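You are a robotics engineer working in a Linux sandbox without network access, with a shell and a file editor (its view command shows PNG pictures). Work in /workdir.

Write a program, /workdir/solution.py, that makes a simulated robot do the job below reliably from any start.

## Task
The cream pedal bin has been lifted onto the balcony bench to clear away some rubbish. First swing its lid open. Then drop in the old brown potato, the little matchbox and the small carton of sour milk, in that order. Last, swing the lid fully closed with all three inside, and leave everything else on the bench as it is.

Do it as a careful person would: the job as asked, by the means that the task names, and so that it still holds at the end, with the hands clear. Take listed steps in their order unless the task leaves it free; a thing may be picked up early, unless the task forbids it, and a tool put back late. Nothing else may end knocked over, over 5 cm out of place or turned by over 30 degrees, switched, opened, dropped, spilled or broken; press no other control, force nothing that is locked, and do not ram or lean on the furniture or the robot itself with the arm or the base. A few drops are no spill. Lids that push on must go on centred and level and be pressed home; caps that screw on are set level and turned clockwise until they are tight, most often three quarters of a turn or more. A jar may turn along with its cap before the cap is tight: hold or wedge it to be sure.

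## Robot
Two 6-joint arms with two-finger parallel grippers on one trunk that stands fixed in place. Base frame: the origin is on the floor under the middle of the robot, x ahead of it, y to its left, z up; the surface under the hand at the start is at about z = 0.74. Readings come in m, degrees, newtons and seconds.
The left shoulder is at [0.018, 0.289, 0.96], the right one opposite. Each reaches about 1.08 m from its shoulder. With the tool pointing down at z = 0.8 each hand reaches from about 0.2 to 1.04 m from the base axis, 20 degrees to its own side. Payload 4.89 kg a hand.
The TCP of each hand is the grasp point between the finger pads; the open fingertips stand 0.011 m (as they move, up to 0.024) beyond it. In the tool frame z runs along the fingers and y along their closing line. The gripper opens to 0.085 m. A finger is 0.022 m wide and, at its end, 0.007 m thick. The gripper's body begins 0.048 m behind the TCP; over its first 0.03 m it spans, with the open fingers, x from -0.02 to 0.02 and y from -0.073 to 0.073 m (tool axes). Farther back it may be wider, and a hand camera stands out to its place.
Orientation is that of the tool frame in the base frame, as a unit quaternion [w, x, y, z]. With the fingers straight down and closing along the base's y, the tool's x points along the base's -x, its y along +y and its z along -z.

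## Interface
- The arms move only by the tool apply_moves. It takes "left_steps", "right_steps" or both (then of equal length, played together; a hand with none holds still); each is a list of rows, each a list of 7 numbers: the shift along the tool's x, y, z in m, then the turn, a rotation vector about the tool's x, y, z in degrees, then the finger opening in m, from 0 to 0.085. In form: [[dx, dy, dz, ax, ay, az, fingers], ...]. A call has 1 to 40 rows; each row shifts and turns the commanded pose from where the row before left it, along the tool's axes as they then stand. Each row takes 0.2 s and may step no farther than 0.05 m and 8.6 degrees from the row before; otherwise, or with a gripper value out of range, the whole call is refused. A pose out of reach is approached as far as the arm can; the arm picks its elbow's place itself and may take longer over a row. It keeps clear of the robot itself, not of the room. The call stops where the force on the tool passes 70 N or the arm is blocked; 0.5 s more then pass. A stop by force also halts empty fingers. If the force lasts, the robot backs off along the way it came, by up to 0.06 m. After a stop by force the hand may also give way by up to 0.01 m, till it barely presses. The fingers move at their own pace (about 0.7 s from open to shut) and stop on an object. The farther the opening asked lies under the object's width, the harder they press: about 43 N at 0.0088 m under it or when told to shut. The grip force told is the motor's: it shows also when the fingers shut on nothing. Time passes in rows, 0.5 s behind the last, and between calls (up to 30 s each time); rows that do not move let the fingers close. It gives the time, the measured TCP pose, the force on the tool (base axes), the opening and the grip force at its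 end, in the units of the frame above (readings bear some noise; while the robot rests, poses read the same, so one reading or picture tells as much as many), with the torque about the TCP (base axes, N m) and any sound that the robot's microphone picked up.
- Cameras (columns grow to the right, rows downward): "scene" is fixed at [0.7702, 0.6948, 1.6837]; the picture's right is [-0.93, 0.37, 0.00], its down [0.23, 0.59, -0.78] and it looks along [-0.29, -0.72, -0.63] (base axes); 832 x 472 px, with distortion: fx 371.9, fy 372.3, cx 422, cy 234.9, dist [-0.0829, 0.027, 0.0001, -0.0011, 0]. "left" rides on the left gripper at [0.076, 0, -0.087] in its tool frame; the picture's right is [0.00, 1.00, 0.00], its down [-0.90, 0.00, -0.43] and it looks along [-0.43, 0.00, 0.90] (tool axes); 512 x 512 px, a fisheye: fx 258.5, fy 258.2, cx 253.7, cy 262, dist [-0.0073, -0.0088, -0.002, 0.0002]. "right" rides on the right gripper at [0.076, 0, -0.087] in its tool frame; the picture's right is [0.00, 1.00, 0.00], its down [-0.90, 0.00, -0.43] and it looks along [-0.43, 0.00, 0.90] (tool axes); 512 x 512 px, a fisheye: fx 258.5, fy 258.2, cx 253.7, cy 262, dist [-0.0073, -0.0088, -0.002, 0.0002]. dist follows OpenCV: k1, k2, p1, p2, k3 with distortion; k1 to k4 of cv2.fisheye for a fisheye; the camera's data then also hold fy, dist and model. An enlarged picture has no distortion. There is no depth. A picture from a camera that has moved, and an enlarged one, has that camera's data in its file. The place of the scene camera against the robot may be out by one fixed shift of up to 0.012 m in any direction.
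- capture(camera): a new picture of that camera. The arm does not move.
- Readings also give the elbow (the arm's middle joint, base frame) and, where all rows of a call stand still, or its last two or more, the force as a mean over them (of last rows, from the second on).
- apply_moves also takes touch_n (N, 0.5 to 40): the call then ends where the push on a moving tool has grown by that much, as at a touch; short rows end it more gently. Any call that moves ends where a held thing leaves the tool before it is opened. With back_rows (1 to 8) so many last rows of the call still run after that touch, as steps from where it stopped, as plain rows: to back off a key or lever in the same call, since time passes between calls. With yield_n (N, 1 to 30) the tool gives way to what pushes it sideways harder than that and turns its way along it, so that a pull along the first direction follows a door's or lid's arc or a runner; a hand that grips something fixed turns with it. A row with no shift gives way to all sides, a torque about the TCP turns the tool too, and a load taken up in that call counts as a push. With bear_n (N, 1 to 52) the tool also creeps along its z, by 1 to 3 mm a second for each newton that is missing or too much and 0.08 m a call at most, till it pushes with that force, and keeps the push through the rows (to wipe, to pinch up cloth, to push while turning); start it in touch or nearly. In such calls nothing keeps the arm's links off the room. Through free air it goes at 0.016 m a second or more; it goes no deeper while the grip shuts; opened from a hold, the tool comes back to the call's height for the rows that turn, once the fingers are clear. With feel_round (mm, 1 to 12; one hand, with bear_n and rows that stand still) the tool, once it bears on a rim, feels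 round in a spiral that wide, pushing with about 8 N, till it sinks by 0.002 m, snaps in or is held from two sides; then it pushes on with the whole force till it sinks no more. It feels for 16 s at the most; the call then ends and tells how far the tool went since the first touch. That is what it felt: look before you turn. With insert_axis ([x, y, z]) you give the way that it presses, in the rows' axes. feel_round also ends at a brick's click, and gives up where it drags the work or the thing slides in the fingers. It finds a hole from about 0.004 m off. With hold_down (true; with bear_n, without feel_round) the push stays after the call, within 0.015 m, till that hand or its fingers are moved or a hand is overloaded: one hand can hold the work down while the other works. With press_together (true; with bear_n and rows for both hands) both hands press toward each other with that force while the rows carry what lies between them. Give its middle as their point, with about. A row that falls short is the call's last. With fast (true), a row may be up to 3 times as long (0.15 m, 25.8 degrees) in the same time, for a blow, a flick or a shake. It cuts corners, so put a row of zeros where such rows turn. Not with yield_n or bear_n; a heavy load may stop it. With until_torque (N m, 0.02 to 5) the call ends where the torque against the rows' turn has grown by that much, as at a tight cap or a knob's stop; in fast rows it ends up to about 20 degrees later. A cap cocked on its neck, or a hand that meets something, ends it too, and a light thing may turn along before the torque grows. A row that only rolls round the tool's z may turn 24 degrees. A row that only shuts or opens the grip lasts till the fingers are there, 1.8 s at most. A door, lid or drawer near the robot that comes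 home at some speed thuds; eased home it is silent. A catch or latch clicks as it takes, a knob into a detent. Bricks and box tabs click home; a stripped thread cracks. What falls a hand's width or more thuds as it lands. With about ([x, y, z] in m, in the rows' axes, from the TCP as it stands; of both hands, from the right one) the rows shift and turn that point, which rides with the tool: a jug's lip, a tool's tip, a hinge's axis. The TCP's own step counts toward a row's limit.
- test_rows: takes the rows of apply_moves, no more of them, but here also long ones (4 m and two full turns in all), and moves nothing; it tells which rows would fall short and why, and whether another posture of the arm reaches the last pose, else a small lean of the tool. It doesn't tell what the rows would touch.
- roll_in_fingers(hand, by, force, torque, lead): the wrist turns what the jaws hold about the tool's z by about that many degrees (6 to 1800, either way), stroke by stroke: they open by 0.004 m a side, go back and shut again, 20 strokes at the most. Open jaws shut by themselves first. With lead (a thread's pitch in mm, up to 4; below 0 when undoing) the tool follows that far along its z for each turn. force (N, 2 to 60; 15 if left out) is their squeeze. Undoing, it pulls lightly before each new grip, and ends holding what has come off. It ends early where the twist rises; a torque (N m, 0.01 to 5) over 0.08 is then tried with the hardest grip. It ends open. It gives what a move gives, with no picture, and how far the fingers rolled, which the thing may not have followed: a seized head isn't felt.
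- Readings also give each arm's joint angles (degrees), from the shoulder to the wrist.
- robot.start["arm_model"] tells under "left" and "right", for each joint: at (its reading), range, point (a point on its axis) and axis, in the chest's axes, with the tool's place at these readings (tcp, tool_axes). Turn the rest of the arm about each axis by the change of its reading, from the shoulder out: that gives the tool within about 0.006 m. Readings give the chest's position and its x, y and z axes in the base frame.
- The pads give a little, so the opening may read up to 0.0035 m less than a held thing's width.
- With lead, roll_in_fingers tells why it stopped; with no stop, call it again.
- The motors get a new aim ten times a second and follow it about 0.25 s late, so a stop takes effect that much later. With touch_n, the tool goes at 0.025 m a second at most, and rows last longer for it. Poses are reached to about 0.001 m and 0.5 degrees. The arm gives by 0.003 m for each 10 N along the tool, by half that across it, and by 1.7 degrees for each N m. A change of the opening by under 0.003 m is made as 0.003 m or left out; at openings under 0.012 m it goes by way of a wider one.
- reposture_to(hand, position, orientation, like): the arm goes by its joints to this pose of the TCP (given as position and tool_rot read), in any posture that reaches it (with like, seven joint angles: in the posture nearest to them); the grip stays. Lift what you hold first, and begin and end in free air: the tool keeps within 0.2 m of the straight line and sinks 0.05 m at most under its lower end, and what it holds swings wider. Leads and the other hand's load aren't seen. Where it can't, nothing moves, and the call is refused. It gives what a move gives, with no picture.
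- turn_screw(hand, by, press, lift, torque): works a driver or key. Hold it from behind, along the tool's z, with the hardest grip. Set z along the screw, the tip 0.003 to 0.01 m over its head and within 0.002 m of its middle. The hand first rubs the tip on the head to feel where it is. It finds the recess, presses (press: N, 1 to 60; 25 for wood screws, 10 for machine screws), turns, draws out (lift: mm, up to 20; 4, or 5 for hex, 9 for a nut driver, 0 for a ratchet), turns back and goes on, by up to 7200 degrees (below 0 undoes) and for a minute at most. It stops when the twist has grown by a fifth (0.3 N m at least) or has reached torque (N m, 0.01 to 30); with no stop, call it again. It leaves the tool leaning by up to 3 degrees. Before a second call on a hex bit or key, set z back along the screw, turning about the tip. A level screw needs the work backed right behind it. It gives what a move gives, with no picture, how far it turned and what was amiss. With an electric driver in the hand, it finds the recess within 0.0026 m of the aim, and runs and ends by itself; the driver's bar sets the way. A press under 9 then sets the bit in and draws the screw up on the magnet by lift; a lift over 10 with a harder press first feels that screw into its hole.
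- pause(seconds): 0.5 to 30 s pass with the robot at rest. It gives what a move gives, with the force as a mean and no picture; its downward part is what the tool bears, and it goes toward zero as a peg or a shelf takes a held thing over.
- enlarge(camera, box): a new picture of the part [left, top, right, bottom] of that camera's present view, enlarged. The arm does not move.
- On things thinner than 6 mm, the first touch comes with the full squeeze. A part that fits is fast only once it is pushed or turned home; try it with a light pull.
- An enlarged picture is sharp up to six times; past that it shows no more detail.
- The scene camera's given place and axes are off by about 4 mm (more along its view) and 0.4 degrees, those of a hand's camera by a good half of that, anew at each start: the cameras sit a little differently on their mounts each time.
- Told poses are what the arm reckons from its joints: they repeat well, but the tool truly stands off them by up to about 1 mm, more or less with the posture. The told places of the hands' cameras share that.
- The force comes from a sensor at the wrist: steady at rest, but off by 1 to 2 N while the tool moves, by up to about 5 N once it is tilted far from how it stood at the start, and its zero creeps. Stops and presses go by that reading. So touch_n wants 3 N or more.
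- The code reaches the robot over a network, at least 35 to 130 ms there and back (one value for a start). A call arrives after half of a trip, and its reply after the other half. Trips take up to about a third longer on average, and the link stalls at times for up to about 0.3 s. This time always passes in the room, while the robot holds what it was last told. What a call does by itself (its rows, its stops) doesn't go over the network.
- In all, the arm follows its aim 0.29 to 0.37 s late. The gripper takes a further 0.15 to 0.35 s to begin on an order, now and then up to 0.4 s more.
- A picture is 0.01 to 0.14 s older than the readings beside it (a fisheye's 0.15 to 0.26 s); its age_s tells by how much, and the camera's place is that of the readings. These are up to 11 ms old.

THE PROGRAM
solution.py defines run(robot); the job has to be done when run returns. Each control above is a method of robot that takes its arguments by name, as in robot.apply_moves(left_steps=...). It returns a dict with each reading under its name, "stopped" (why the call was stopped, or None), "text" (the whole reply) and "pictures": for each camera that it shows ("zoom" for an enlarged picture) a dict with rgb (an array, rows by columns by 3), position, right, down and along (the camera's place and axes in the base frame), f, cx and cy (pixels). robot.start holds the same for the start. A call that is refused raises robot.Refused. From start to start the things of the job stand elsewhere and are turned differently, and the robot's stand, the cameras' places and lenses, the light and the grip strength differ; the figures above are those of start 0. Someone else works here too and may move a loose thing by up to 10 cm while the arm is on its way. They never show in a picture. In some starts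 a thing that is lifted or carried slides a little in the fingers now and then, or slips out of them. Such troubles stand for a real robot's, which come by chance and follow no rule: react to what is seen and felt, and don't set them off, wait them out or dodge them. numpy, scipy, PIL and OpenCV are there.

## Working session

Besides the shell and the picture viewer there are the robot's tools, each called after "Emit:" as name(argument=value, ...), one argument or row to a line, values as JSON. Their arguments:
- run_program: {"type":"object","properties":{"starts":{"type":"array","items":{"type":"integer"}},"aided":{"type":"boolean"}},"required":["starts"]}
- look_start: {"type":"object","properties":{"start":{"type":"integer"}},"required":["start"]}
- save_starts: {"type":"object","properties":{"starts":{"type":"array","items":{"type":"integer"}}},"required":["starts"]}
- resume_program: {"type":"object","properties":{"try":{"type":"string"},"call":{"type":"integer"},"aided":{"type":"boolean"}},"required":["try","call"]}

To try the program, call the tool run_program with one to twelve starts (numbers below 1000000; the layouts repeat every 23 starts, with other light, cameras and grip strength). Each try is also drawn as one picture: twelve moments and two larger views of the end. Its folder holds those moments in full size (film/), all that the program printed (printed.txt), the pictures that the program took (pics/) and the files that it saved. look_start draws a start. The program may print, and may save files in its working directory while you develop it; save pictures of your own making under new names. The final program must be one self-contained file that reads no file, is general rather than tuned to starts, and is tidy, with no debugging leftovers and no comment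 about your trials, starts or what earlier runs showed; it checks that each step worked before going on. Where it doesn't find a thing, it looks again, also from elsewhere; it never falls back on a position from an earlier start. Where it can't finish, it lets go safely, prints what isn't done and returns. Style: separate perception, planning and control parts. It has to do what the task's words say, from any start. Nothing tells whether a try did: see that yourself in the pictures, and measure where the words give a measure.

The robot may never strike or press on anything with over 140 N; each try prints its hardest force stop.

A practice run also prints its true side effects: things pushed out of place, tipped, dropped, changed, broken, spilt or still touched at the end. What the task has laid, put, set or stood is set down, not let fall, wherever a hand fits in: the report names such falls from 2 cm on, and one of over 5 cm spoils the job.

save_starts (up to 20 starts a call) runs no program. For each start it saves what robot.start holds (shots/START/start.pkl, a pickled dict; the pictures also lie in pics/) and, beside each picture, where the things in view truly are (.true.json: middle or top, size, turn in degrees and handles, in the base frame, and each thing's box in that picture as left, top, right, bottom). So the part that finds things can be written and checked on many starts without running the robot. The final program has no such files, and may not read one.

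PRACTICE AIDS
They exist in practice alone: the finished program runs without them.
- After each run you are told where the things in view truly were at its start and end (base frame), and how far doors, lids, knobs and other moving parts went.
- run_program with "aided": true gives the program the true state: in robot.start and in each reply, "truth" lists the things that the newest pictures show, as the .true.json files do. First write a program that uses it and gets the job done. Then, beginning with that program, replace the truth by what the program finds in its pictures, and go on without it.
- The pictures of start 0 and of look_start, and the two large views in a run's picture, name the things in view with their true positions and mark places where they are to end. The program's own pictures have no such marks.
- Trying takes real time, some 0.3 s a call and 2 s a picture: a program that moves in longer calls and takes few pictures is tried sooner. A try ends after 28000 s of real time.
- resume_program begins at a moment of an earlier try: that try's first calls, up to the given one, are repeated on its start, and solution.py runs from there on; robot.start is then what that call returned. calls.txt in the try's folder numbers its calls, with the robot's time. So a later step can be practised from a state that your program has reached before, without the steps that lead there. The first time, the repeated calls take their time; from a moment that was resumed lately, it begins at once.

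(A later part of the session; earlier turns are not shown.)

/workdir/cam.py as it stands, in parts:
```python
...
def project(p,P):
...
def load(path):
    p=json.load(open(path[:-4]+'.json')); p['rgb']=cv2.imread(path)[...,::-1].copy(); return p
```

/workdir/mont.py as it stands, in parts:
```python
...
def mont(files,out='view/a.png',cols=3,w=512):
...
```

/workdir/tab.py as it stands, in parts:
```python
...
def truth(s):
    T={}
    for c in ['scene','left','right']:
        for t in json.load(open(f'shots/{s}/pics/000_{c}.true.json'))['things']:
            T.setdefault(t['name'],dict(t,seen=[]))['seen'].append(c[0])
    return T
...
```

Emit:
run_program(
  starts=[0,1,5,7,12,13,15,18,20,31],
)

```text
start 0: the program crashed; ended at 0 s after 0 calls; force stops 0; side effects: none; picture: runs/007_start0/film.png
truly, at the start (base frame, m): pedal bin lid middle [0.635, 0.092, 1.103], turned to -0.0 degrees (shut 0.0, open 94.0); potato middle [0.381, -0.046, 0.766], turned -112.0 degrees; pedal bin middle [0.635, 0.091, 0.912], turned 155.0 degrees; matches box middle [0.539, 0.3, 0.748], turned 17.0 degrees; milk box middle [0.408, -0.277, 0.795], turned 80.0 degrees
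truly, at the end (base frame, m): pedal bin lid middle [0.635, 0.092, 1.103], turned to -0.0 degrees (shut 0.0, open 94.0); potato middle [0.381, -0.046, 0.766], turned -112.0 degrees; pedal bin middle [0.635, 0.091, 0.912], turned 155.0 degrees; matches box middle [0.539, 0.3, 0.748], turned 17.0 degrees; milk box middle [0.408, -0.277, 0.795], turned 80.0 degrees
truly, parts that move: pedal bin lid turns from 0 (shut) to 94 (open) degrees: -0 at the start, -0 to -0 on the way, -0 at the end
Traceback (most recent call last):
  File "solution.py", line 552, in run
    T={t['name']:t for t in robot.start['truth']}
                            ~~~~~~~~~~~^^^^^^^^^
KeyError: 'truth'

start 1: the program crashed; ended at 0 s after 0 calls; force stops 0; side effects: none; picture: runs/007_start1/film.png
truly, at the start (base frame, m): pedal bin lid middle [0.687, 0.028, 1.103], turned to -0.0 degrees (shut 0.0, open 94.0); potato middle [0.457, -0.338, 0.766], turned 1.0 degrees; pedal bin middle [0.688, 0.029, 0.912], turned -28.0 degrees; matches box middle [0.406, 0.149, 0.748], turned -157.0 degrees; milk box middle [0.547, -0.476, 0.795], turned -167.0 degrees
truly, at the end (base frame, m): pedal bin lid middle [0.687, 0.028, 1.103], turned to -0.0 degrees (shut 0.0, open 94.0); potato middle [0.457, -0.338, 0.766], turned 1.0 degrees; pedal bin middle [0.688, 0.029, 0.912], turned -28.0 degrees; matches box middle [0.406, 0.149, 0.748], turned -157.0 degrees; milk box middle [0.547, -0.476, 0.795], turned -167.0 degrees
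truly, parts that move: pedal bin lid turns from 0 (shut) to 94 (open) degrees: -0 at the start, -0 to -0 on the way, -0 at the end
Traceback (most recent call last):
  File "solution.py", line 552, in run
    T={t['name']:t for t in robot.start['truth']}
                            ~~~~~~~~~~~^^^^^^^^^
KeyError: 'truth'

start 5: the program crashed; ended at 0 s after 0 calls; force stops 0; side effects: none; picture: runs/007_start5/film.png
truly, at the start (base frame, m): pedal bin lid middle [0.783, 0.049, 1.103], turned to -0.0 degrees (shut 0.0, open 94.0); potato middle [0.45, -0.141, 0.766], turned 76.0 degrees; pedal bin middle [0.783, 0.048, 0.912], turned -170.0 degrees; matches box middle [0.597, 0.269, 0.748], turned 111.0 degrees; milk box middle [0.523, -0.303, 0.795], turned -57.0 degrees
truly, at the end (base frame, m): pedal bin lid middle [0.783, 0.049, 1.103], turned to -0.0 degrees (shut 0.0, open 94.0); potato middle [0.45, -0.141, 0.766], turned 76.0 degrees; pedal bin middle [0.783, 0.048, 0.912], turned -170.0 degrees; matches box middle [0.597, 0.269, 0.748], turned 111.0 degrees; milk box middle [0.523, -0.303, 0.795], turned -57.0 degrees
truly, parts that move: pedal bin lid turns from 0 (shut) to 94 (open) degrees: -0 at the start, -0 to -0 on the way, -0 at the end
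Traceback (most recent call last):
  File "solution.py", line 552, in run
    T={t['name']:t for t in robot.start['truth']}
                            ~~~~~~~~~~~^^^^^^^^^
KeyError: 'truth'

start 7: the program crashed; ended at 0 s after 0 calls; force stops 0; side effects: none; picture: runs/007_start7/film.png
truly, at the start (base frame, m): pedal bin lid middle [0.538, 0.085, 1.103], turned to -0.0 degrees (shut 0.0, open 94.0); potato middle [0.558, -0.13, 0.766], turned -94.0 degrees; pedal bin middle [0.537, 0.085, 0.912], turned 101.0 degrees; matches box middle [0.409, 0.341, 0.748], turned 85.0 degrees; milk box middle [0.494, -0.289, 0.795], turned -23.0 degrees
truly, at the end (base frame, m): pedal bin lid middle [0.538, 0.085, 1.103], turned to -0.0 degrees (shut 0.0, open 94.0); potato middle [0.558, -0.13, 0.766], turned -94.0 degrees; pedal bin middle [0.537, 0.085, 0.912], turned 101.0 degrees; matches box middle [0.409, 0.341, 0.748], turned 85.0 degrees; milk box middle [0.494, -0.289, 0.795], turned -23.0 degrees
truly, parts that move: pedal bin lid turns from 0 (shut) to 94 (open) degrees: -0 at the start, -0 to -0 on the way, -0 at the end
Traceback (most recent call last):
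  File "solution.py", line 552, in run
    T={t['name']:t for t in robot.start['truth']}
                            ~~~~~~~~~~~^^^^^^^^^
KeyError: 'truth'

start 12: the program crashed; ended at 0 s after 0 calls; force stops 0; side effects: none; picture: runs/007_start12/film.png
truly, at the start (base frame, m): pedal bin lid middle [0.612, 0.108, 1.103], turned to -0.0 degrees (shut 0.0, open 94.0); potato middle [0.349, 0.012, 0.766], turned 72.0 degrees; pedal bin middle [0.612, 0.107, 0.912], turned -164.0 degrees; matches box middle [0.59, 0.314, 0.748], turned -22.0 degrees; milk box middle [0.428, -0.235, 0.795], turned -67.0 degrees
truly, at the end (base frame, m): pedal bin lid middle [0.612, 0.108, 1.103], turned to -0.0 degrees (shut 0.0, open 94.0); potato middle [0.349, 0.012, 0.766], turned 72.0 degrees; pedal bin middle [0.612, 0.107, 0.912], turned -164.0 degrees; matches box middle [0.59, 0.314, 0.748], turned -22.0 degrees; milk box middle [0.428, -0.235, 0.795], turned -67.0 degrees
truly, parts that move: pedal bin lid turns from 0 (shut) to 94 (open) degrees: -0 at the start, -0 to -0 on the way, -0 at the end
Traceback (most recent call last):
  File "solution.py", line 552, in run
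    T={t['name']:t for t in robot.start['truth']}
                            ~~~~~~~~~~~^^^^^^^^^
KeyError: 'truth'

start 13: the program crashed; ended at 0 s after 0 calls; force stops 0; side effects: none; picture: runs/007_start13/film.png
truly, at the start (base frame, m): pedal bin lid middle [0.648, 0.122, 1.103], turned to -0.0 degrees (shut 0.0, open 94.0); potato middle [0.345, 0.023, 0.766], turned -67.0 degrees; pedal bin middle [0.647, 0.122, 0.912], turned 78.0 degrees; matches box middle [0.414, 0.296, 0.748], turned -38.0 degrees; milk box middle [0.421, -0.283, 0.795], turned 141.0 degrees
truly, at the end (base frame, m): pedal bin lid middle [0.648, 0.122, 1.103], turned to -0.0 degrees (shut 0.0, open 94.0); potato middle [0.345, 0.023, 0.766], turned -67.0 degrees; pedal bin middle [0.647, 0.122, 0.912], turned 78.0 degrees; matches box middle [0.414, 0.296, 0.748], turned -38.0 degrees; milk box middle [0.421, -0.283, 0.795], turned 141.0 degrees
truly, parts that move: pedal bin lid turns from 0 (shut) to 94 (open) degrees: -0 at the start, -0 to -0 on the way, -0 at the end
Traceback (most recent call last):
  File "solution.py", line 552, in run
    T={t['name']:t for t in robot.start['truth']}
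                            ~~~~~~~~~~~^^^^^^^^^
KeyError: 'truth'

start 15: the program crashed; ended at 0 s after 0 calls; force stops 0; side effects: none; picture: runs/007_start15/film.png
truly, at the start (base frame, m): pedal bin lid middle [0.465, 0.09, 1.103], turned to -0.0 degrees (shut 0.0, open 94.0); potato middle [0.699, 0.023, 0.766], turned 98.0 degrees; pedal bin middle [0.465, 0.091, 0.912], turned 15.0 degrees; matches box middle [0.72, 0.226, 0.748], turned 178.0 degrees; milk box middle [0.377, -0.191, 0.795], turned 14.0 degrees
truly, at the end (base frame, m): pedal bin lid middle [0.465, 0.09, 1.103], turned to -0.0 degrees (shut 0.0, open 94.0); potato middle [0.699, 0.023, 0.766], turned 98.0 degrees; pedal bin middle [0.465, 0.091, 0.912], turned 15.0 degrees; matches box middle [0.72, 0.226, 0.748], turned 178.0 degrees; milk box middle [0.377, -0.191, 0.795], turned 14.0 degrees
truly, parts that move: pedal bin lid turns from 0 (shut) to 94 (open) degrees: -0 at the start, -0 to -0 on the way, -0 at the end
Traceback (most recent call last):
  File "solution.py", line 552, in run
    T={t['name']:t for t in robot.start['truth']}
                            ~~~~~~~~~~~^^^^^^^^^
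KeyError: 'truth'

start 18: the program crashed; ended at 0 s after 0 calls; force stops 0; side effects: none; picture: runs/007_start18/film.png
truly, at the start (base frame, m): pedal bin lid middle [0.752, 0.124, 1.103], turned to -0.0 degrees (shut 0.0, open 94.0); potato middle [0.475, 0.037, 0.766], turned 122.0 degrees; pedal bin middle [0.753, 0.124, 0.912], turned -77.0 degrees; matches box middle [0.525, 0.304, 0.748], turned -171.0 degrees; milk box middle [0.409, -0.272, 0.795], turned 13.0 degrees
truly, at the end (base frame, m): pedal bin lid middle [0.752, 0.124, 1.103], turned to -0.0 degrees (shut 0.0, open 94.0); potato middle [0.475, 0.037, 0.766], turned 122.0 degrees; pedal bin middle [0.753, 0.124, 0.912], turned -77.0 degrees; matches box middle [0.525, 0.304, 0.748], turned -171.0 degrees; milk box middle [0.409, -0.272, 0.795], turned 13.0 degrees
truly, parts that move: pedal bin lid turns from 0 (shut) to 94 (open) degrees: -0 at the start, -0 to -0 on the way, -0 at the end
Traceback (most recent call last):
  File "solution.py", line 552, in run
    T={t['name']:t for t in robot.start['truth']}
                            ~~~~~~~~~~~^^^^^^^^^
KeyError: 'truth'

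start 20: the program crashed; ended at 0 s after 0 calls; force stops 0; side effects: none; picture: runs/007_start20/film.png
truly, at the start (base frame, m): pedal bin lid middle [0.665, 0.084, 1.103], turned to -0.0 degrees (shut 0.0, open 94.0); potato middle [0.264, -0.263, 0.766], turned 104.0 degrees; pedal bin middle [0.665, 0.085, 0.912], turned -9.0 degrees; matches box middle [0.432, 0.062, 0.748], turned -21.0 degrees; milk box middle [0.359, -0.153, 0.795], turned 142.0 degrees
truly, at the end (base frame, m): pedal bin lid middle [0.665, 0.084, 1.103], turned to -0.0 degrees (shut 0.0, open 94.0); potato middle [0.264, -0.263, 0.766], turned 104.0 degrees; pedal bin middle [0.665, 0.085, 0.912], turned -9.0 degrees; matches box middle [0.432, 0.062, 0.748], turned -21.0 degrees; milk box middle [0.359, -0.153, 0.795], turned 142.0 degrees
truly, parts that move: pedal bin lid turns from 0 (shut) to 94 (open) degrees: -0 at the start, -0 to -0 on the way, -0 at the end
Traceback (most recent call last):
  File "solution.py", line 552, in run
    T={t['name']:t for t in robot.start['truth']}
                            ~~~~~~~~~~~^^^^^^^^^
KeyError: 'truth'

start 31: the program crashed; ended at 0 s after 0 calls; force stops 0; side effects: none; picture: runs/007_start31/film.png
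truly, at the start (base frame, m): pedal bin lid middle [0.678, 0.05, 1.103], turned to -0.0 degrees (shut 0.0, open 94.0); potato middle [0.34, -0.146, 0.766], turned -98.0 degrees; pedal bin middle [0.678, 0.049, 0.912], turned 171.0 degrees; matches box middle [0.454, 0.27, 0.748], turned 91.0 degrees; milk box middle [0.551, -0.128, 0.795], turned 0.0 degrees
truly, at the end (base frame, m): pedal bin lid middle [0.678, 0.05, 1.103], turned to -0.0 degrees (shut 0.0, open 94.0); potato middle [0.34, -0.146, 0.766], turned -98.0 degrees; pedal bin middle [0.678, 0.049, 0.912], turned 171.0 degrees; matches box middle [0.454, 0.27, 0.748], turned 91.0 degrees; milk box middle [0.551, -0.128, 0.795], turned 0.0 degrees
truly, parts that move: pedal bin lid turns from 0 (shut) to 94 (open) degrees: -0 at the start, -0 to -0 on the way, -0 at the end
Traceback (most recent call last):
  File "solution.py", line 552, in run
    T={t['name']:t for t in robot.start['truth']}
                            ~~~~~~~~~~~^^^^^^^^^
KeyError: 'truth'
```

Emit:
run_program(
  starts=[0,1,5,7,12,13,15,18,20,31],
  aided=true,
)

```text
start 0: the program ran to its end; ended at 46 s after 18 calls; force stops 0; side effects: none; picture: runs/008_start0/film.png
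truly, at the start (base frame, m): pedal bin lid middle [0.635, 0.092, 1.103], turned to -0.0 degrees (shut 0.0, open 94.0); potato middle [0.381, -0.046, 0.766], turned -112.0 degrees; pedal bin middle [0.635, 0.091, 0.912], turned 155.0 degrees; matches box middle [0.539, 0.3, 0.748], turned 17.0 degrees; milk box middle [0.408, -0.277, 0.795], turned 80.0 degrees
truly, at the end (base frame, m): pedal bin lid middle [0.635, 0.092, 1.103], turned to -0.0 degrees (shut 0.0, open 94.0); potato middle [0.381, -0.046, 0.766], turned -112.0 degrees; pedal bin middle [0.635, 0.091, 0.912], turned 155.0 degrees; matches box middle [0.539, 0.3, 0.748], turned 17.0 degrees; milk box middle [0.408, -0.277, 0.795], turned 80.0 degrees; stone bean mill runner stone middle [0.55, -0.8, 0.941], turned to 0.0 degrees (shut 0.0, open 360.0)
truly, parts that move: pedal bin lid turns from 0 (shut) to 94 (open) degrees: -0 at the start, -0 to -0 on the way, -0 at the end; peg ring sixth ring peg turns from 0 (shut) to 24 (open) degrees: -0 at the start, -0 to -0 on the way, -0 at the end; peg ring seventh ring peg turns from 0 (shut) to 24 (open) degrees: -0 at the start, -0 to -0 on the way, -0 at the end; iron heat dial turns from 0 (shut) to 270 (open) degrees: 0 at the start, 0 to 0 on the way, 0 at the end; stone bean mill runner stone turns from 0 (shut) to 360 (open) degrees: 0 at the start, 0 to 0 on the way, 0 at the end

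start 1: the program ran to its end; ended at 45 s after 18 calls; force stops 0; side effects: none; picture: runs/008_start1/film.png
truly, at the start (base frame, m): pedal bin lid middle [0.687, 0.028, 1.103], turned to -0.0 degrees (shut 0.0, open 94.0); potato middle [0.457, -0.338, 0.766], turned 1.0 degrees; pedal bin middle [0.688, 0.029, 0.912], turned -28.0 degrees; matches box middle [0.406, 0.149, 0.748], turned -157.0 degrees; milk box middle [0.547, -0.476, 0.795], turned -167.0 degrees
truly, at the end (base frame, m): pedal bin lid middle [0.687, 0.028, 1.103], turned to -0.0 degrees (shut 0.0, open 94.0); potato middle [0.457, -0.338, 0.766], turned 1.0 degrees; pedal bin middle [0.688, 0.029, 0.912], turned -28.0 degrees; matches box middle [0.406, 0.149, 0.748], turned -157.0 degrees; milk box middle [0.547, -0.476, 0.795], turned -167.0 degrees; stone bean mill runner stone middle [0.55, -0.85, 0.941], turned to 0.0 degrees (shut 0.0, open 360.0)
truly, parts that move: pedal bin lid turns from 0 (shut) to 94 (open) degrees: -0 at the start, -0 to -0 on the way, -0 at the end; stone bean mill runner stone turns from 0 (shut) to 360 (open) degrees: 0 at the start, 0 to 0 on the way, 0 at the end; peg ring fifth ring peg turns from 0 (shut) to 24 (open) degrees: -0 at the start, -0 to -0 on the way, -0 at the end

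start 5: the program ran to its end; ended at 35 s after 18 calls; force stops 0; side effects: none; picture: runs/008_start5/film.png
truly, at the start (base frame, m): pedal bin lid middle [0.783, 0.049, 1.103], turned to -0.0 degrees (shut 0.0, open 94.0); potato middle [0.45, -0.141, 0.766], turned 76.0 degrees; pedal bin middle [0.783, 0.048, 0.912], turned -170.0 degrees; matches box middle [0.597, 0.269, 0.748], turned 111.0 degrees; milk box middle [0.523, -0.303, 0.795], turned -57.0 degrees
truly, at the end (base frame, m): pedal bin lid middle [0.783, 0.049, 1.103], turned to -0.0 degrees (shut 0.0, open 94.0); potato middle [0.45, -0.141, 0.766], turned 76.0 degrees; pedal bin middle [0.783, 0.048, 0.912], turned -170.0 degrees; matches box middle [0.597, 0.269, 0.748], turned 111.0 degrees; milk box middle [0.523, -0.303, 0.795], turned -57.0 degrees
truly, parts that move: pedal bin lid turns from 0 (shut) to 94 (open) degrees: -0 at the start, -0 to -0 on the way, -0 at the end; peg ring fifth ring peg turns from 0 (shut) to 24 (open) degrees: -0 at the start, -0 to -0 on the way, -0 at the end; peg ring sixth ring peg turns from 0 (shut) to 24 (open) degrees: -0 at the start, -0 to -0 on the way, -0 at the end

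start 7: the program ran to its end; ended at 42 s after 18 calls; force stops 0; side effects: none; picture: runs/008_start7/film.png
truly, at the start (base frame, m): pedal bin lid middle [0.538, 0.085, 1.103], turned to -0.0 degrees (shut 0.0, open 94.0); potato middle [0.558, -0.13, 0.766], turned -94.0 degrees; pedal bin middle [0.537, 0.085, 0.912], turned 101.0 degrees; matches box middle [0.409, 0.341, 0.748], turned 85.0 degrees; milk box middle [0.494, -0.289, 0.795], turned -23.0 degrees
truly, at the end (base frame, m): pedal bin lid middle [0.538, 0.085, 1.103], turned to -0.0 degrees (shut 0.0, open 94.0); potato middle [0.558, -0.13, 0.766], turned -94.0 degrees; pedal bin middle [0.537, 0.085, 0.912], turned 101.0 degrees; matches box middle [0.409, 0.341, 0.748], turned 85.0 degrees; milk box middle [0.494, -0.289, 0.795], turned -23.0 degrees; stone bean mill runner stone middle [0.6, -0.8, 0.941], turned to 0.0 degrees (shut 0.0, open 360.0)
truly, parts that move: pedal bin lid turns from 0 (shut) to 94 (open) degrees: -0 at the start, -0 to -0 on the way, -0 at the end; peg ring fifth ring peg turns from 0 (shut) to 24 (open) degrees: -0 at the start, -0 to -0 on the way, -0 at the end; peg ring sixth ring peg turns from 0 (shut) to 24 (open) degrees: -0 at the start, -0 to -0 on the way, -0 at the end; stone bean mill runner stone turns from 0 (shut) to 360 (open) degrees: 0 at the start, 0 to 0 on the way, 0 at the end

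start 12: the program ran to its end; ended at 45 s after 18 calls; force stops 0; side effects: none; picture: runs/008_start12/film.png
truly, at the start (base frame, m): pedal bin lid middle [0.612, 0.108, 1.103], turned to -0.0 degrees (shut 0.0, open 94.0); potato middle [0.349, 0.012, 0.766], turned 72.0 degrees; pedal bin middle [0.612, 0.107, 0.912], turned -164.0 degrees; matches box middle [0.59, 0.314, 0.748], turned -22.0 degrees; milk box middle [0.428, -0.235, 0.795], turned -67.0 degrees
truly, at the end (base frame, m): pedal bin lid middle [0.612, 0.108, 1.103], turned to -0.0 degrees (shut 0.0, open 94.0); potato middle [0.349, 0.012, 0.766], turned 72.0 degrees; pedal bin middle [0.612, 0.107, 0.912], turned -164.0 degrees; matches box middle [0.59, 0.314, 0.748], turned -22.0 degrees; milk box middle [0.428, -0.235, 0.795], turned -67.0 degrees; stone bean mill runner stone middle [0.6, -0.75, 0.941], turned to 0.0 degrees (shut 0.0, open 360.0)
truly, parts that move: pedal bin lid turns from 0 (shut) to 94 (open) degrees: -0 at the start, -0 to -0 on the way, -0 at the end; peg ring sixth ring peg turns from 0 (shut) to 24 (open) degrees: -0 at the start, -0 to -0 on the way, -0 at the end; iron heat dial turns from 0 (shut) to 270 (open) degrees: 0 at the start, 0 to 0 on the way, 0 at the end; stone bean mill runner stone turns from 0 (shut) to 360 (open) degrees: 0 at the start, 0 to 0 on the way, 0 at the end

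start 13: the program ran to its end; ended at 46 s after 18 calls; force stops 0; side effects: none; picture: runs/008_start13/film.png
truly, at the start (base frame, m): pedal bin lid middle [0.648, 0.122, 1.103], turned to -0.0 degrees (shut 0.0, open 94.0); potato middle [0.345, 0.023, 0.766], turned -67.0 degrees; pedal bin middle [0.647, 0.122, 0.912], turned 78.0 degrees; matches box middle [0.414, 0.296, 0.748], turned -38.0 degrees; milk box middle [0.421, -0.283, 0.795], turned 141.0 degrees
truly, at the end (base frame, m): pedal bin lid middle [0.648, 0.122, 1.103], turned to -0.0 degrees (shut 0.0, open 94.0); potato middle [0.345, 0.023, 0.766], turned -67.0 degrees; pedal bin middle [0.647, 0.122, 0.912], turned 78.0 degrees; matches box middle [0.414, 0.296, 0.748], turned -38.0 degrees; milk box middle [0.421, -0.283, 0.795], turned 141.0 degrees; stone bean mill runner stone middle [0.55, -0.8, 0.941], turned to 0.0 degrees (shut 0.0, open 360.0)
truly, parts that move: pedal bin lid turns from 0 (shut) to 94 (open) degrees: -0 at the start, -0 to -0 on the way, -0 at the end; peg ring sixth ring peg turns from 0 (shut) to 24 (open) degrees: -0 at the start, -0 to -0 on the way, -0 at the end; peg ring seventh ring peg turns from 0 (shut) to 24 (open) degrees: -0 at the start, -0 to -0 on the way, -0 at the end; iron heat dial turns from 0 (shut) to 270 (open) degrees: 0 at the start, 0 to 0 on the way, 0 at the end; stone bean mill runner stone turns from 0 (shut) to 360 (open) degrees: 0 at the start, 0 to 0 on the way, 0 at the end

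start 15: the program ran to its end; ended at 40 s after 18 calls; force stops 0; side effects: none; picture: runs/008_start15/film.png
truly, at the start (base frame, m): pedal bin lid middle [0.465, 0.09, 1.103], turned to -0.0 degrees (shut 0.0, open 94.0); potato middle [0.699, 0.023, 0.766], turned 98.0 degrees; pedal bin middle [0.465, 0.091, 0.912], turned 15.0 degrees; matches box middle [0.72, 0.226, 0.748], turned 178.0 degrees; milk box middle [0.377, -0.191, 0.795], turned 14.0 degrees
truly, at the end (base frame, m): pedal bin lid middle [0.465, 0.09, 1.103], turned to -0.0 degrees (shut 0.0, open 94.0); potato middle [0.699, 0.023, 0.766], turned 98.0 degrees; pedal bin middle [0.465, 0.091, 0.912], turned 15.0 degrees; matches box middle [0.72, 0.226, 0.748], turned 178.0 degrees; milk box middle [0.377, -0.191, 0.795], turned 14.0 degrees
truly, parts that move: pedal bin lid turns from 0 (shut) to 94 (open) degrees: -0 at the start, -0 to -0 on the way, -0 at the end; peg ring fifth ring peg turns from 0 (shut) to 24 (open) degrees: -0 at the start, -0 to -0 on the way, -0 at the end; peg ring sixth ring peg turns from 0 (shut) to 24 (open) degrees: -0 at the start, -0 to -0 on the way, -0 at the end; stone bean mill runner stone turns from 0 (shut) to 360 (open) degrees: 0 at the start, 0 to 0 on the way, 0 at the end

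start 18: the program ran to its end; ended at 47 s after 19 calls; force stops 0; side effects: none; picture: runs/008_start18/film.png
truly, at the start (base frame, m): pedal bin lid middle [0.752, 0.124, 1.103], turned to -0.0 degrees (shut 0.0, open 94.0); potato middle [0.475, 0.037, 0.766], turned 122.0 degrees; pedal bin middle [0.753, 0.124, 0.912], turned -77.0 degrees; matches box middle [0.525, 0.304, 0.748], turned -171.0 degrees; milk box middle [0.409, -0.272, 0.795], turned 13.0 degrees
truly, at the end (base frame, m): pedal bin lid middle [0.752, 0.124, 1.103], turned to -0.0 degrees (shut 0.0, open 94.0); potato middle [0.475, 0.037, 0.766], turned 122.0 degrees; pedal bin middle [0.753, 0.124, 0.912], turned -77.0 degrees; matches box middle [0.525, 0.304, 0.748], turned -171.0 degrees; milk box middle [0.409, -0.272, 0.795], turned 13.0 degrees
truly, parts that move: pedal bin lid turns from 0 (shut) to 94 (open) degrees: -0 at the start, -0 to -0 on the way, -0 at the end; peg ring fifth ring peg turns from 0 (shut) to 24 (open) degrees: -0 at the start, -0 to -0 on the way, -0 at the end; peg ring sixth ring peg turns from 0 (shut) to 24 (open) degrees: -0 at the start, -0 to -0 on the way, -0 at the end; stone bean mill runner stone turns from 0 (shut) to 360 (open) degrees: 0 at the start, 0 to 0 on the way, 0 at the end

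start 20: the program ran to its end; ended at 47 s after 18 calls; force stops 0; side effects: none; picture: runs/008_start20/film.png
truly, at the start (base frame, m): pedal bin lid middle [0.665, 0.084, 1.103], turned to -0.0 degrees (shut 0.0, open 94.0); potato middle [0.264, -0.263, 0.766], turned 104.0 degrees; pedal bin middle [0.665, 0.085, 0.912], turned -9.0 degrees; matches box middle [0.432, 0.062, 0.748], turned -21.0 degrees; milk box middle [0.359, -0.153, 0.795], turned 142.0 degrees
truly, at the end (base frame, m): pedal bin lid middle [0.665, 0.084, 1.103], turned to -0.0 degrees (shut 0.0, open 94.0); potato middle [0.264, -0.263, 0.766], turned 104.0 degrees; pedal bin middle [0.665, 0.085, 0.912], turned -9.0 degrees; matches box middle [0.432, 0.062, 0.748], turned -21.0 degrees; milk box middle [0.359, -0.153, 0.795], turned 142.0 degrees; stone bean mill runner stone middle [0.55, -0.85, 0.941], turned to 0.0 degrees (shut 0.0, open 360.0)
truly, parts that move: pedal bin lid turns from 0 (shut) to 94 (open) degrees: -0 at the start, -0 to -0 on the way, -0 at the end; peg ring sixth ring peg turns from 0 (shut) to 24 (open) degrees: -0 at the start, -0 to -0 on the way, -0 at the end; peg ring seventh ring peg turns from 0 (shut) to 24 (open) degrees: -0 at the start, -0 to -0 on the way, -0 at the end; stone bean mill runner stone turns from 0 (shut) to 360 (open) degrees: 0 at the start, 0 to 0 on the way, 0 at the end; peg ring fifth ring peg turns from 0 (shut) to 24 (open) degrees: -0 at the start, -0 to -0 on the way, -0 at the end

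start 31: the program ran to its end; ended at 46 s after 19 calls; force stops 0; side effects: none; picture: runs/008_start31/film.png
truly, at the start (base frame, m): pedal bin lid middle [0.678, 0.05, 1.103], turned to -0.0 degrees (shut 0.0, open 94.0); potato middle [0.34, -0.146, 0.766], turned -98.0 degrees; pedal bin middle [0.678, 0.049, 0.912], turned 171.0 degrees; matches box middle [0.454, 0.27, 0.748], turned 91.0 degrees; milk box middle [0.551, -0.128, 0.795], turned 0.0 degrees
truly, at the end (base frame, m): pedal bin lid middle [0.678, 0.05, 1.103], turned to -0.0 degrees (shut 0.0, open 94.0); potato middle [0.34, -0.146, 0.766], turned -98.0 degrees; pedal bin middle [0.678, 0.049, 0.912], turned 171.0 degrees; matches box middle [0.454, 0.27, 0.748], turned 91.0 degrees; milk box middle [0.551, -0.128, 0.795], turned 0.0 degrees; stone bean mill runner stone middle [0.55, -0.85, 0.941], turned to 0.0 degrees (shut 0.0, open 360.0)
truly, parts that move: pedal bin lid turns from 0 (shut) to 94 (open) degrees: -0 at the start, -0 to -0 on the way, -0 at the end; peg ring fifth ring peg turns from 0 (shut) to 24 (open) degrees: -0 at the start, -0 to -0 on the way, -0 at the end; peg ring sixth ring peg turns from 0 (shut) to 24 (open) degrees: -0 at the start, -0 to -0 on the way, -0 at the end; peg ring seventh ring peg turns from 0 (shut) to 24 (open) degrees: -0 at the start, -0 to -0 on the way, -0 at the end; stone bean mill runner stone turns from 0 (shut) to 360 (open) degrees: 0 at the start, 0 to 0 on the way, 0 at the end
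```

```bash
cd /workdir; cat > data.py <<'E'
import glob,os,numpy as np,cv2
from cam import load
def pics(run): 
    out=[]
    for f in sorted(glob.glob(run+'/pics/*.png')):
        if 'scene' in f or not os.path.exists(f[:-4]+'.json'): continue
        p=load(f); p['name']=os.path.basename(f)[:-4]; out.append(p)
    return out
SURVEY={s:f'runs/008_start{s}' for s in [0,1,5,7,12,13,15,18,20,31]}
EDGE=[.222,.222,.222,.222,.272,.422,.222,.272,.222,.272,.272,.272,.272,.222,.222,.322,.222,.272,.322,.272,.222,.222,.222]
E
python3 - <<'E'
from data import *; from cam import *; from mont import mont
ims=[]
for s,k in [(0,2),(15,5),(5,3),(18,7)]:
    p=pics(SURVEY[s])[k]; rgb=cv2.GaussianBlur(p['rgb'].astype(np.float32),(0,0),1.0)+3
    L=np.log(rgb); a=L[...,0]-L[...,1]; b=L[...,1]-L[...,2]
    hue=b-a; sat=a+b
    f=lambda x,lo,hi: cv2.applyColorMap(np.clip((x-lo)/(hi-lo)*255,0,255).astype(np.uint8),cv2.COLORMAP_JET)[:330]
    ims+= [p['rgb'][:330,:,::-1].copy(),f(a,0,0.7),f(b,0,0.9)]
mont(ims,cols=3,w=512)
E
```

```text
(no output)
```

View /workdir/view/a.png

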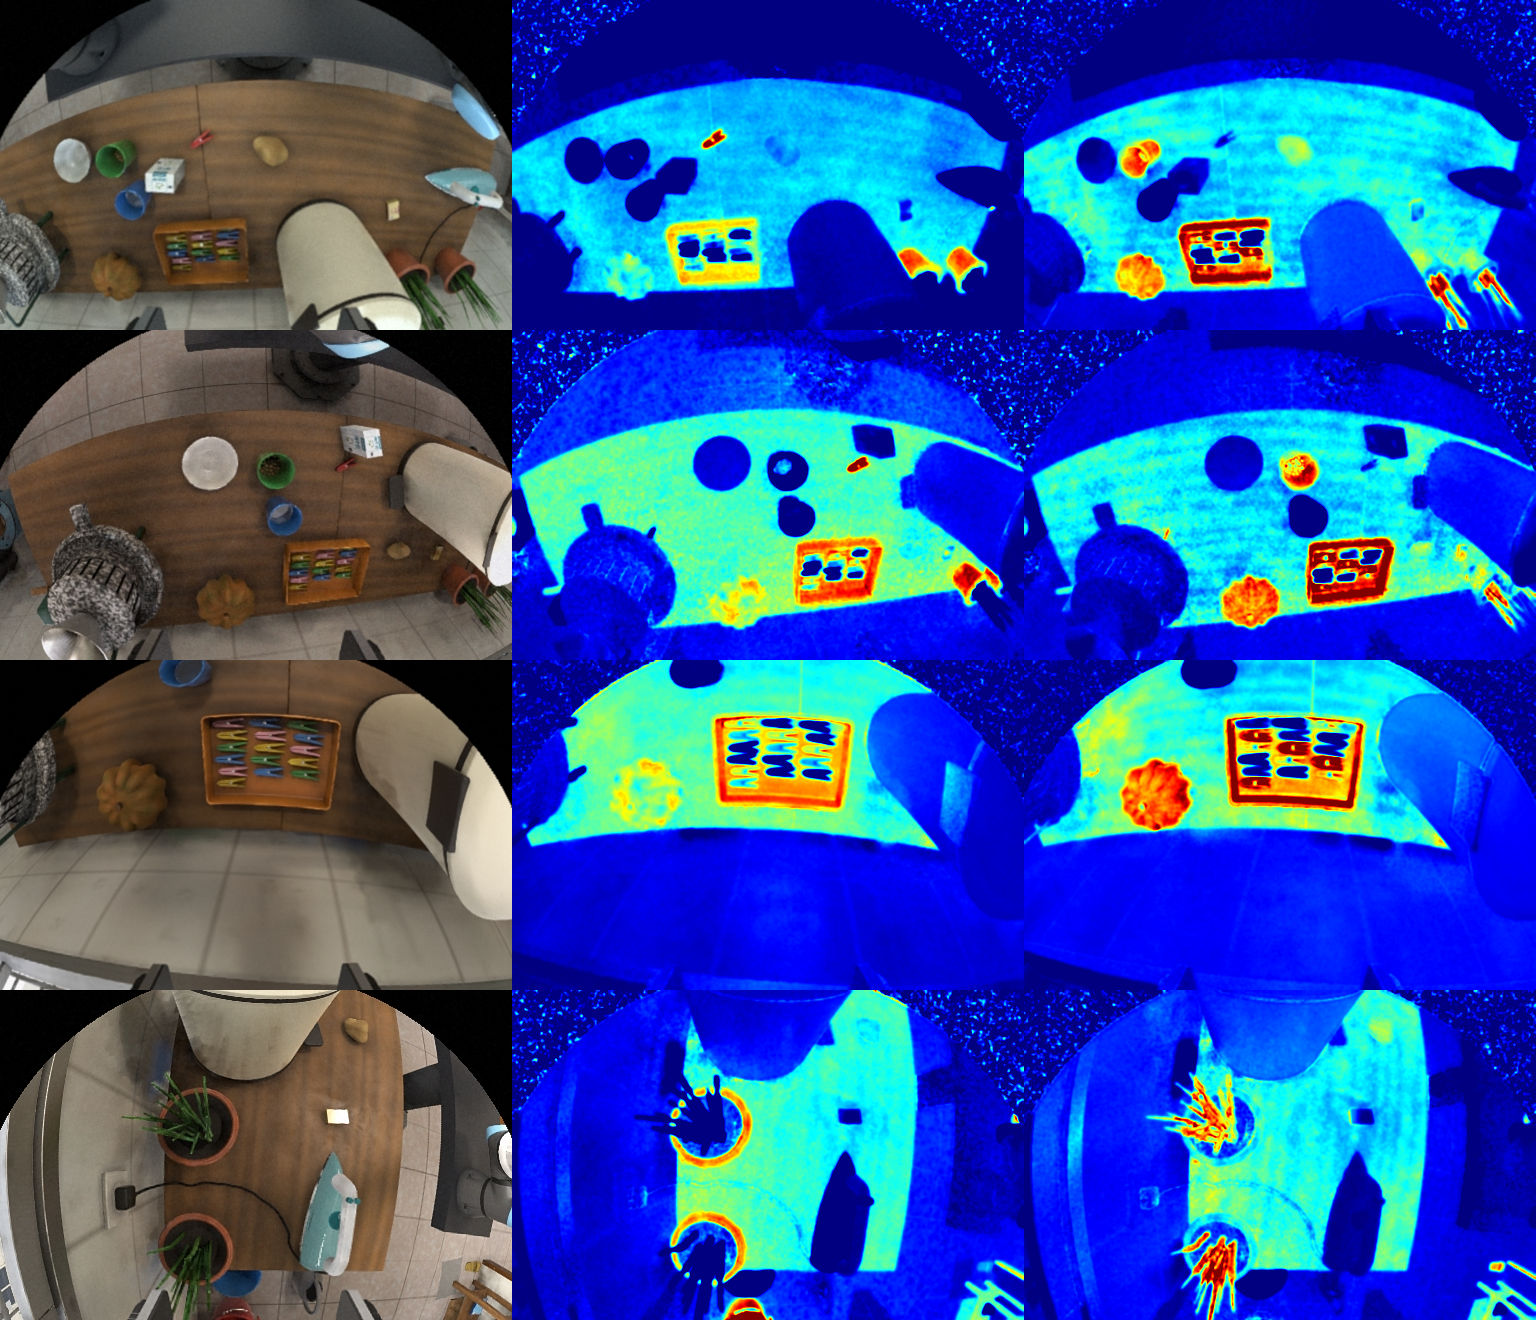

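```bash
cd /workdir; python3 - <<'E'
from data import *; from cam import *; from mont import mont; from tab import truth
np.set_printoptions(precision=2,suppress=True,linewidth=200)
tiles=[]
for s in SURVEY:
    T=truth(s); e=EDGE[s%23]; rows={'potato':[],'matches box':[],'milk box':[],'wood':[]}
    for p in pics(SURVEY[s]):
        rgb=cv2.GaussianBlur(p['rgb'].astype(np.float32),(0,0),1.0)+3
        L=np.log(rgb); F=np.stack([L[...,0]-L[...,1],L[...,1]-L[...,2],L[...,1]],-1)
        g=np.mgrid[e+.03:e+.55:.01,-.5:.55:.01].reshape(2,-1).T; uv=project(p,np.c_[g,np.full(len(g),.74)]).round().astype(int)
        ok=(np.hypot(uv[:,0]-256,uv[:,1]-256)<245)&(uv[:,1]<290); f=F[uv[ok,1],uv[ok,0]]
        m=np.median(f[(f[:,0]>.1)&(f[:,1]>.15)],0)
        for _ in range(3): k=np.hypot(*(f-m)[:,:2].T)<.12; m=np.median(f[k],0)
        d=f[k]-m; rows['wood'].append([*m,d[:,0].std(),d[:,1].std(),(d[:,1]-1.3*d[:,0]).std(),d[:,2].std()])
        yel=(F[...,1]-m[1])-1.3*(F[...,0]-m[0])
        for n in list(rows)[:3]:
            c=np.array(T[n]['centre']); u=project(p,c).round().astype(int)
            b=np.array(T['pedal bin']['centre']); t=np.linspace(0,1,50)[:,None]; ray=c+(np.array(p['position'])-c)*t
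            if np.any((np.hypot(*(ray-b)[:,:2].T)<.15)&(ray[:,2]<1.13)) or np.hypot(*(u-256))>225 or u[1]>280: continue
            rows[n].append(np.median(F[u[1]-2:u[1]+3,u[0]-2:u[0]+3].reshape(-1,3),0)-m)
            if n=='potato' and len(rows[n])==3 and u.min()>32:
                sl=np.s_[u[1]-32:u[1]+32,u[0]-32:u[0]+32]
                tiles.append(np.vstack([p['rgb'][sl][...,::-1],cv2.applyColorMap(np.clip((yel[sl]+.1)/.4*255,0,255).astype(np.uint8),cv2.COLORMAP_JET)]))
    print(s,'wood',np.mean(rows['wood'],0),*[f"{n[:3]} {np.min(rows[n],0)}..{np.max(rows[n],0)}" for n in list(rows)[:3]])
mont(tiles,cols=10,w=140)
E
```

```text
0 wood [0.26 0.33 4.35 0.03 0.04 0.03 0.23] pot [-0.06  0.09  0.29]..[-0.03  0.15  0.44] mat [-0.14 -0.07  0.62]..[-0.07  0.19  0.81] mil [-0.39 -0.36  0.44]..[-0.25 -0.26  1.02]
1 wood [0.24 0.34 4.42 0.03 0.04 0.03 0.23] pot [-0.1   0.02  0.06]..[-0.05  0.09  0.47] mat [-0.08  0.14  0.48]..[-0.02  0.24  0.68] mil [-0.42 -0.38  0.3 ]..[-0.28 -0.33  0.93]
5 wood [0.31 0.38 4.33 0.02 0.04 0.03 0.24] pot [-0.1   0.06  0.34]..[-0.04  0.12  0.6 ] mat [-0.12 -0.02  0.55]..[-0.04  0.22  0.85] mil [-0.33 -0.36  0.33]..[-0.26 -0.29  1.06]
7 wood [0.33 0.4  4.16 0.02 0.04 0.03 0.28] pot [-0.08  0.07  0.33]..[-0.04  0.12  0.59] mat [-0.2  -0.13  0.66]..[-0.07  0.2   1.09] mil [-0.42 -0.42  0.29]..[-0.28 -0.33  1.07]
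12 wood [0.27 0.34 4.31 0.03 0.04 0.04 0.25] pot [-0.09  0.04  0.17]..[-0.05  0.12  0.5 ] mat [-0.14 -0.12  0.43]..[0.01 0.18 0.73] mil [-0.36 -0.36  0.55]..[-0.25 -0.27  1.14]
13 wood [0.25 0.24 4.47 0.03 0.04 0.04 0.26] pot [-0.09  0.05  0.26]..[-0.04  0.16  0.46] mat [-0.23 -0.25  0.45]..[-0.02  0.17  1.  ] mil [-0.45 -0.34  0.15]..[-0.25 -0.24  0.96]
15 wood [0.29 0.33 4.12 0.03 0.05 0.04 0.23] pot [-0.05  0.06 -0.03]..[-0.02  0.13  0.4 ] mat [-0.05  0.1   0.07]..[-0.    0.24  0.41] mil [-0.43 -0.36  0.36]..[-0.27 -0.31  1.14]
18 wood [0.31 0.37 4.39 0.02 0.04 0.03 0.25] pot [-0.08  0.07  0.27]..[-0.04  0.11  0.47] mat [-0.29 -0.32  0.07]..[0.02 0.19 1.04] mil [-0.5  -0.39  0.34]..[-0.28 -0.32  0.97]
20 wood [0.28 0.34 4.59 0.02 0.04 0.03 0.26] pot [-0.12  0.03  0.54]..[-0.08  0.08  0.6 ] mat [-0.2   0.04  0.34]..[0.03 0.23 0.68] mil [-0.36 -0.34  0.36]..[-0.25 -0.29  1.01]
31 wood [0.29 0.32 4.4  0.02 0.04 0.03 0.22] pot [-0.07  0.06  0.28]..[-0.04  0.12  0.47] mat [-0.16 -0.09  0.64]..[-0.07  0.21  0.86] mil [-0.33 -0.35  0.2 ]..[-0.25 -0.27  1.03]
```

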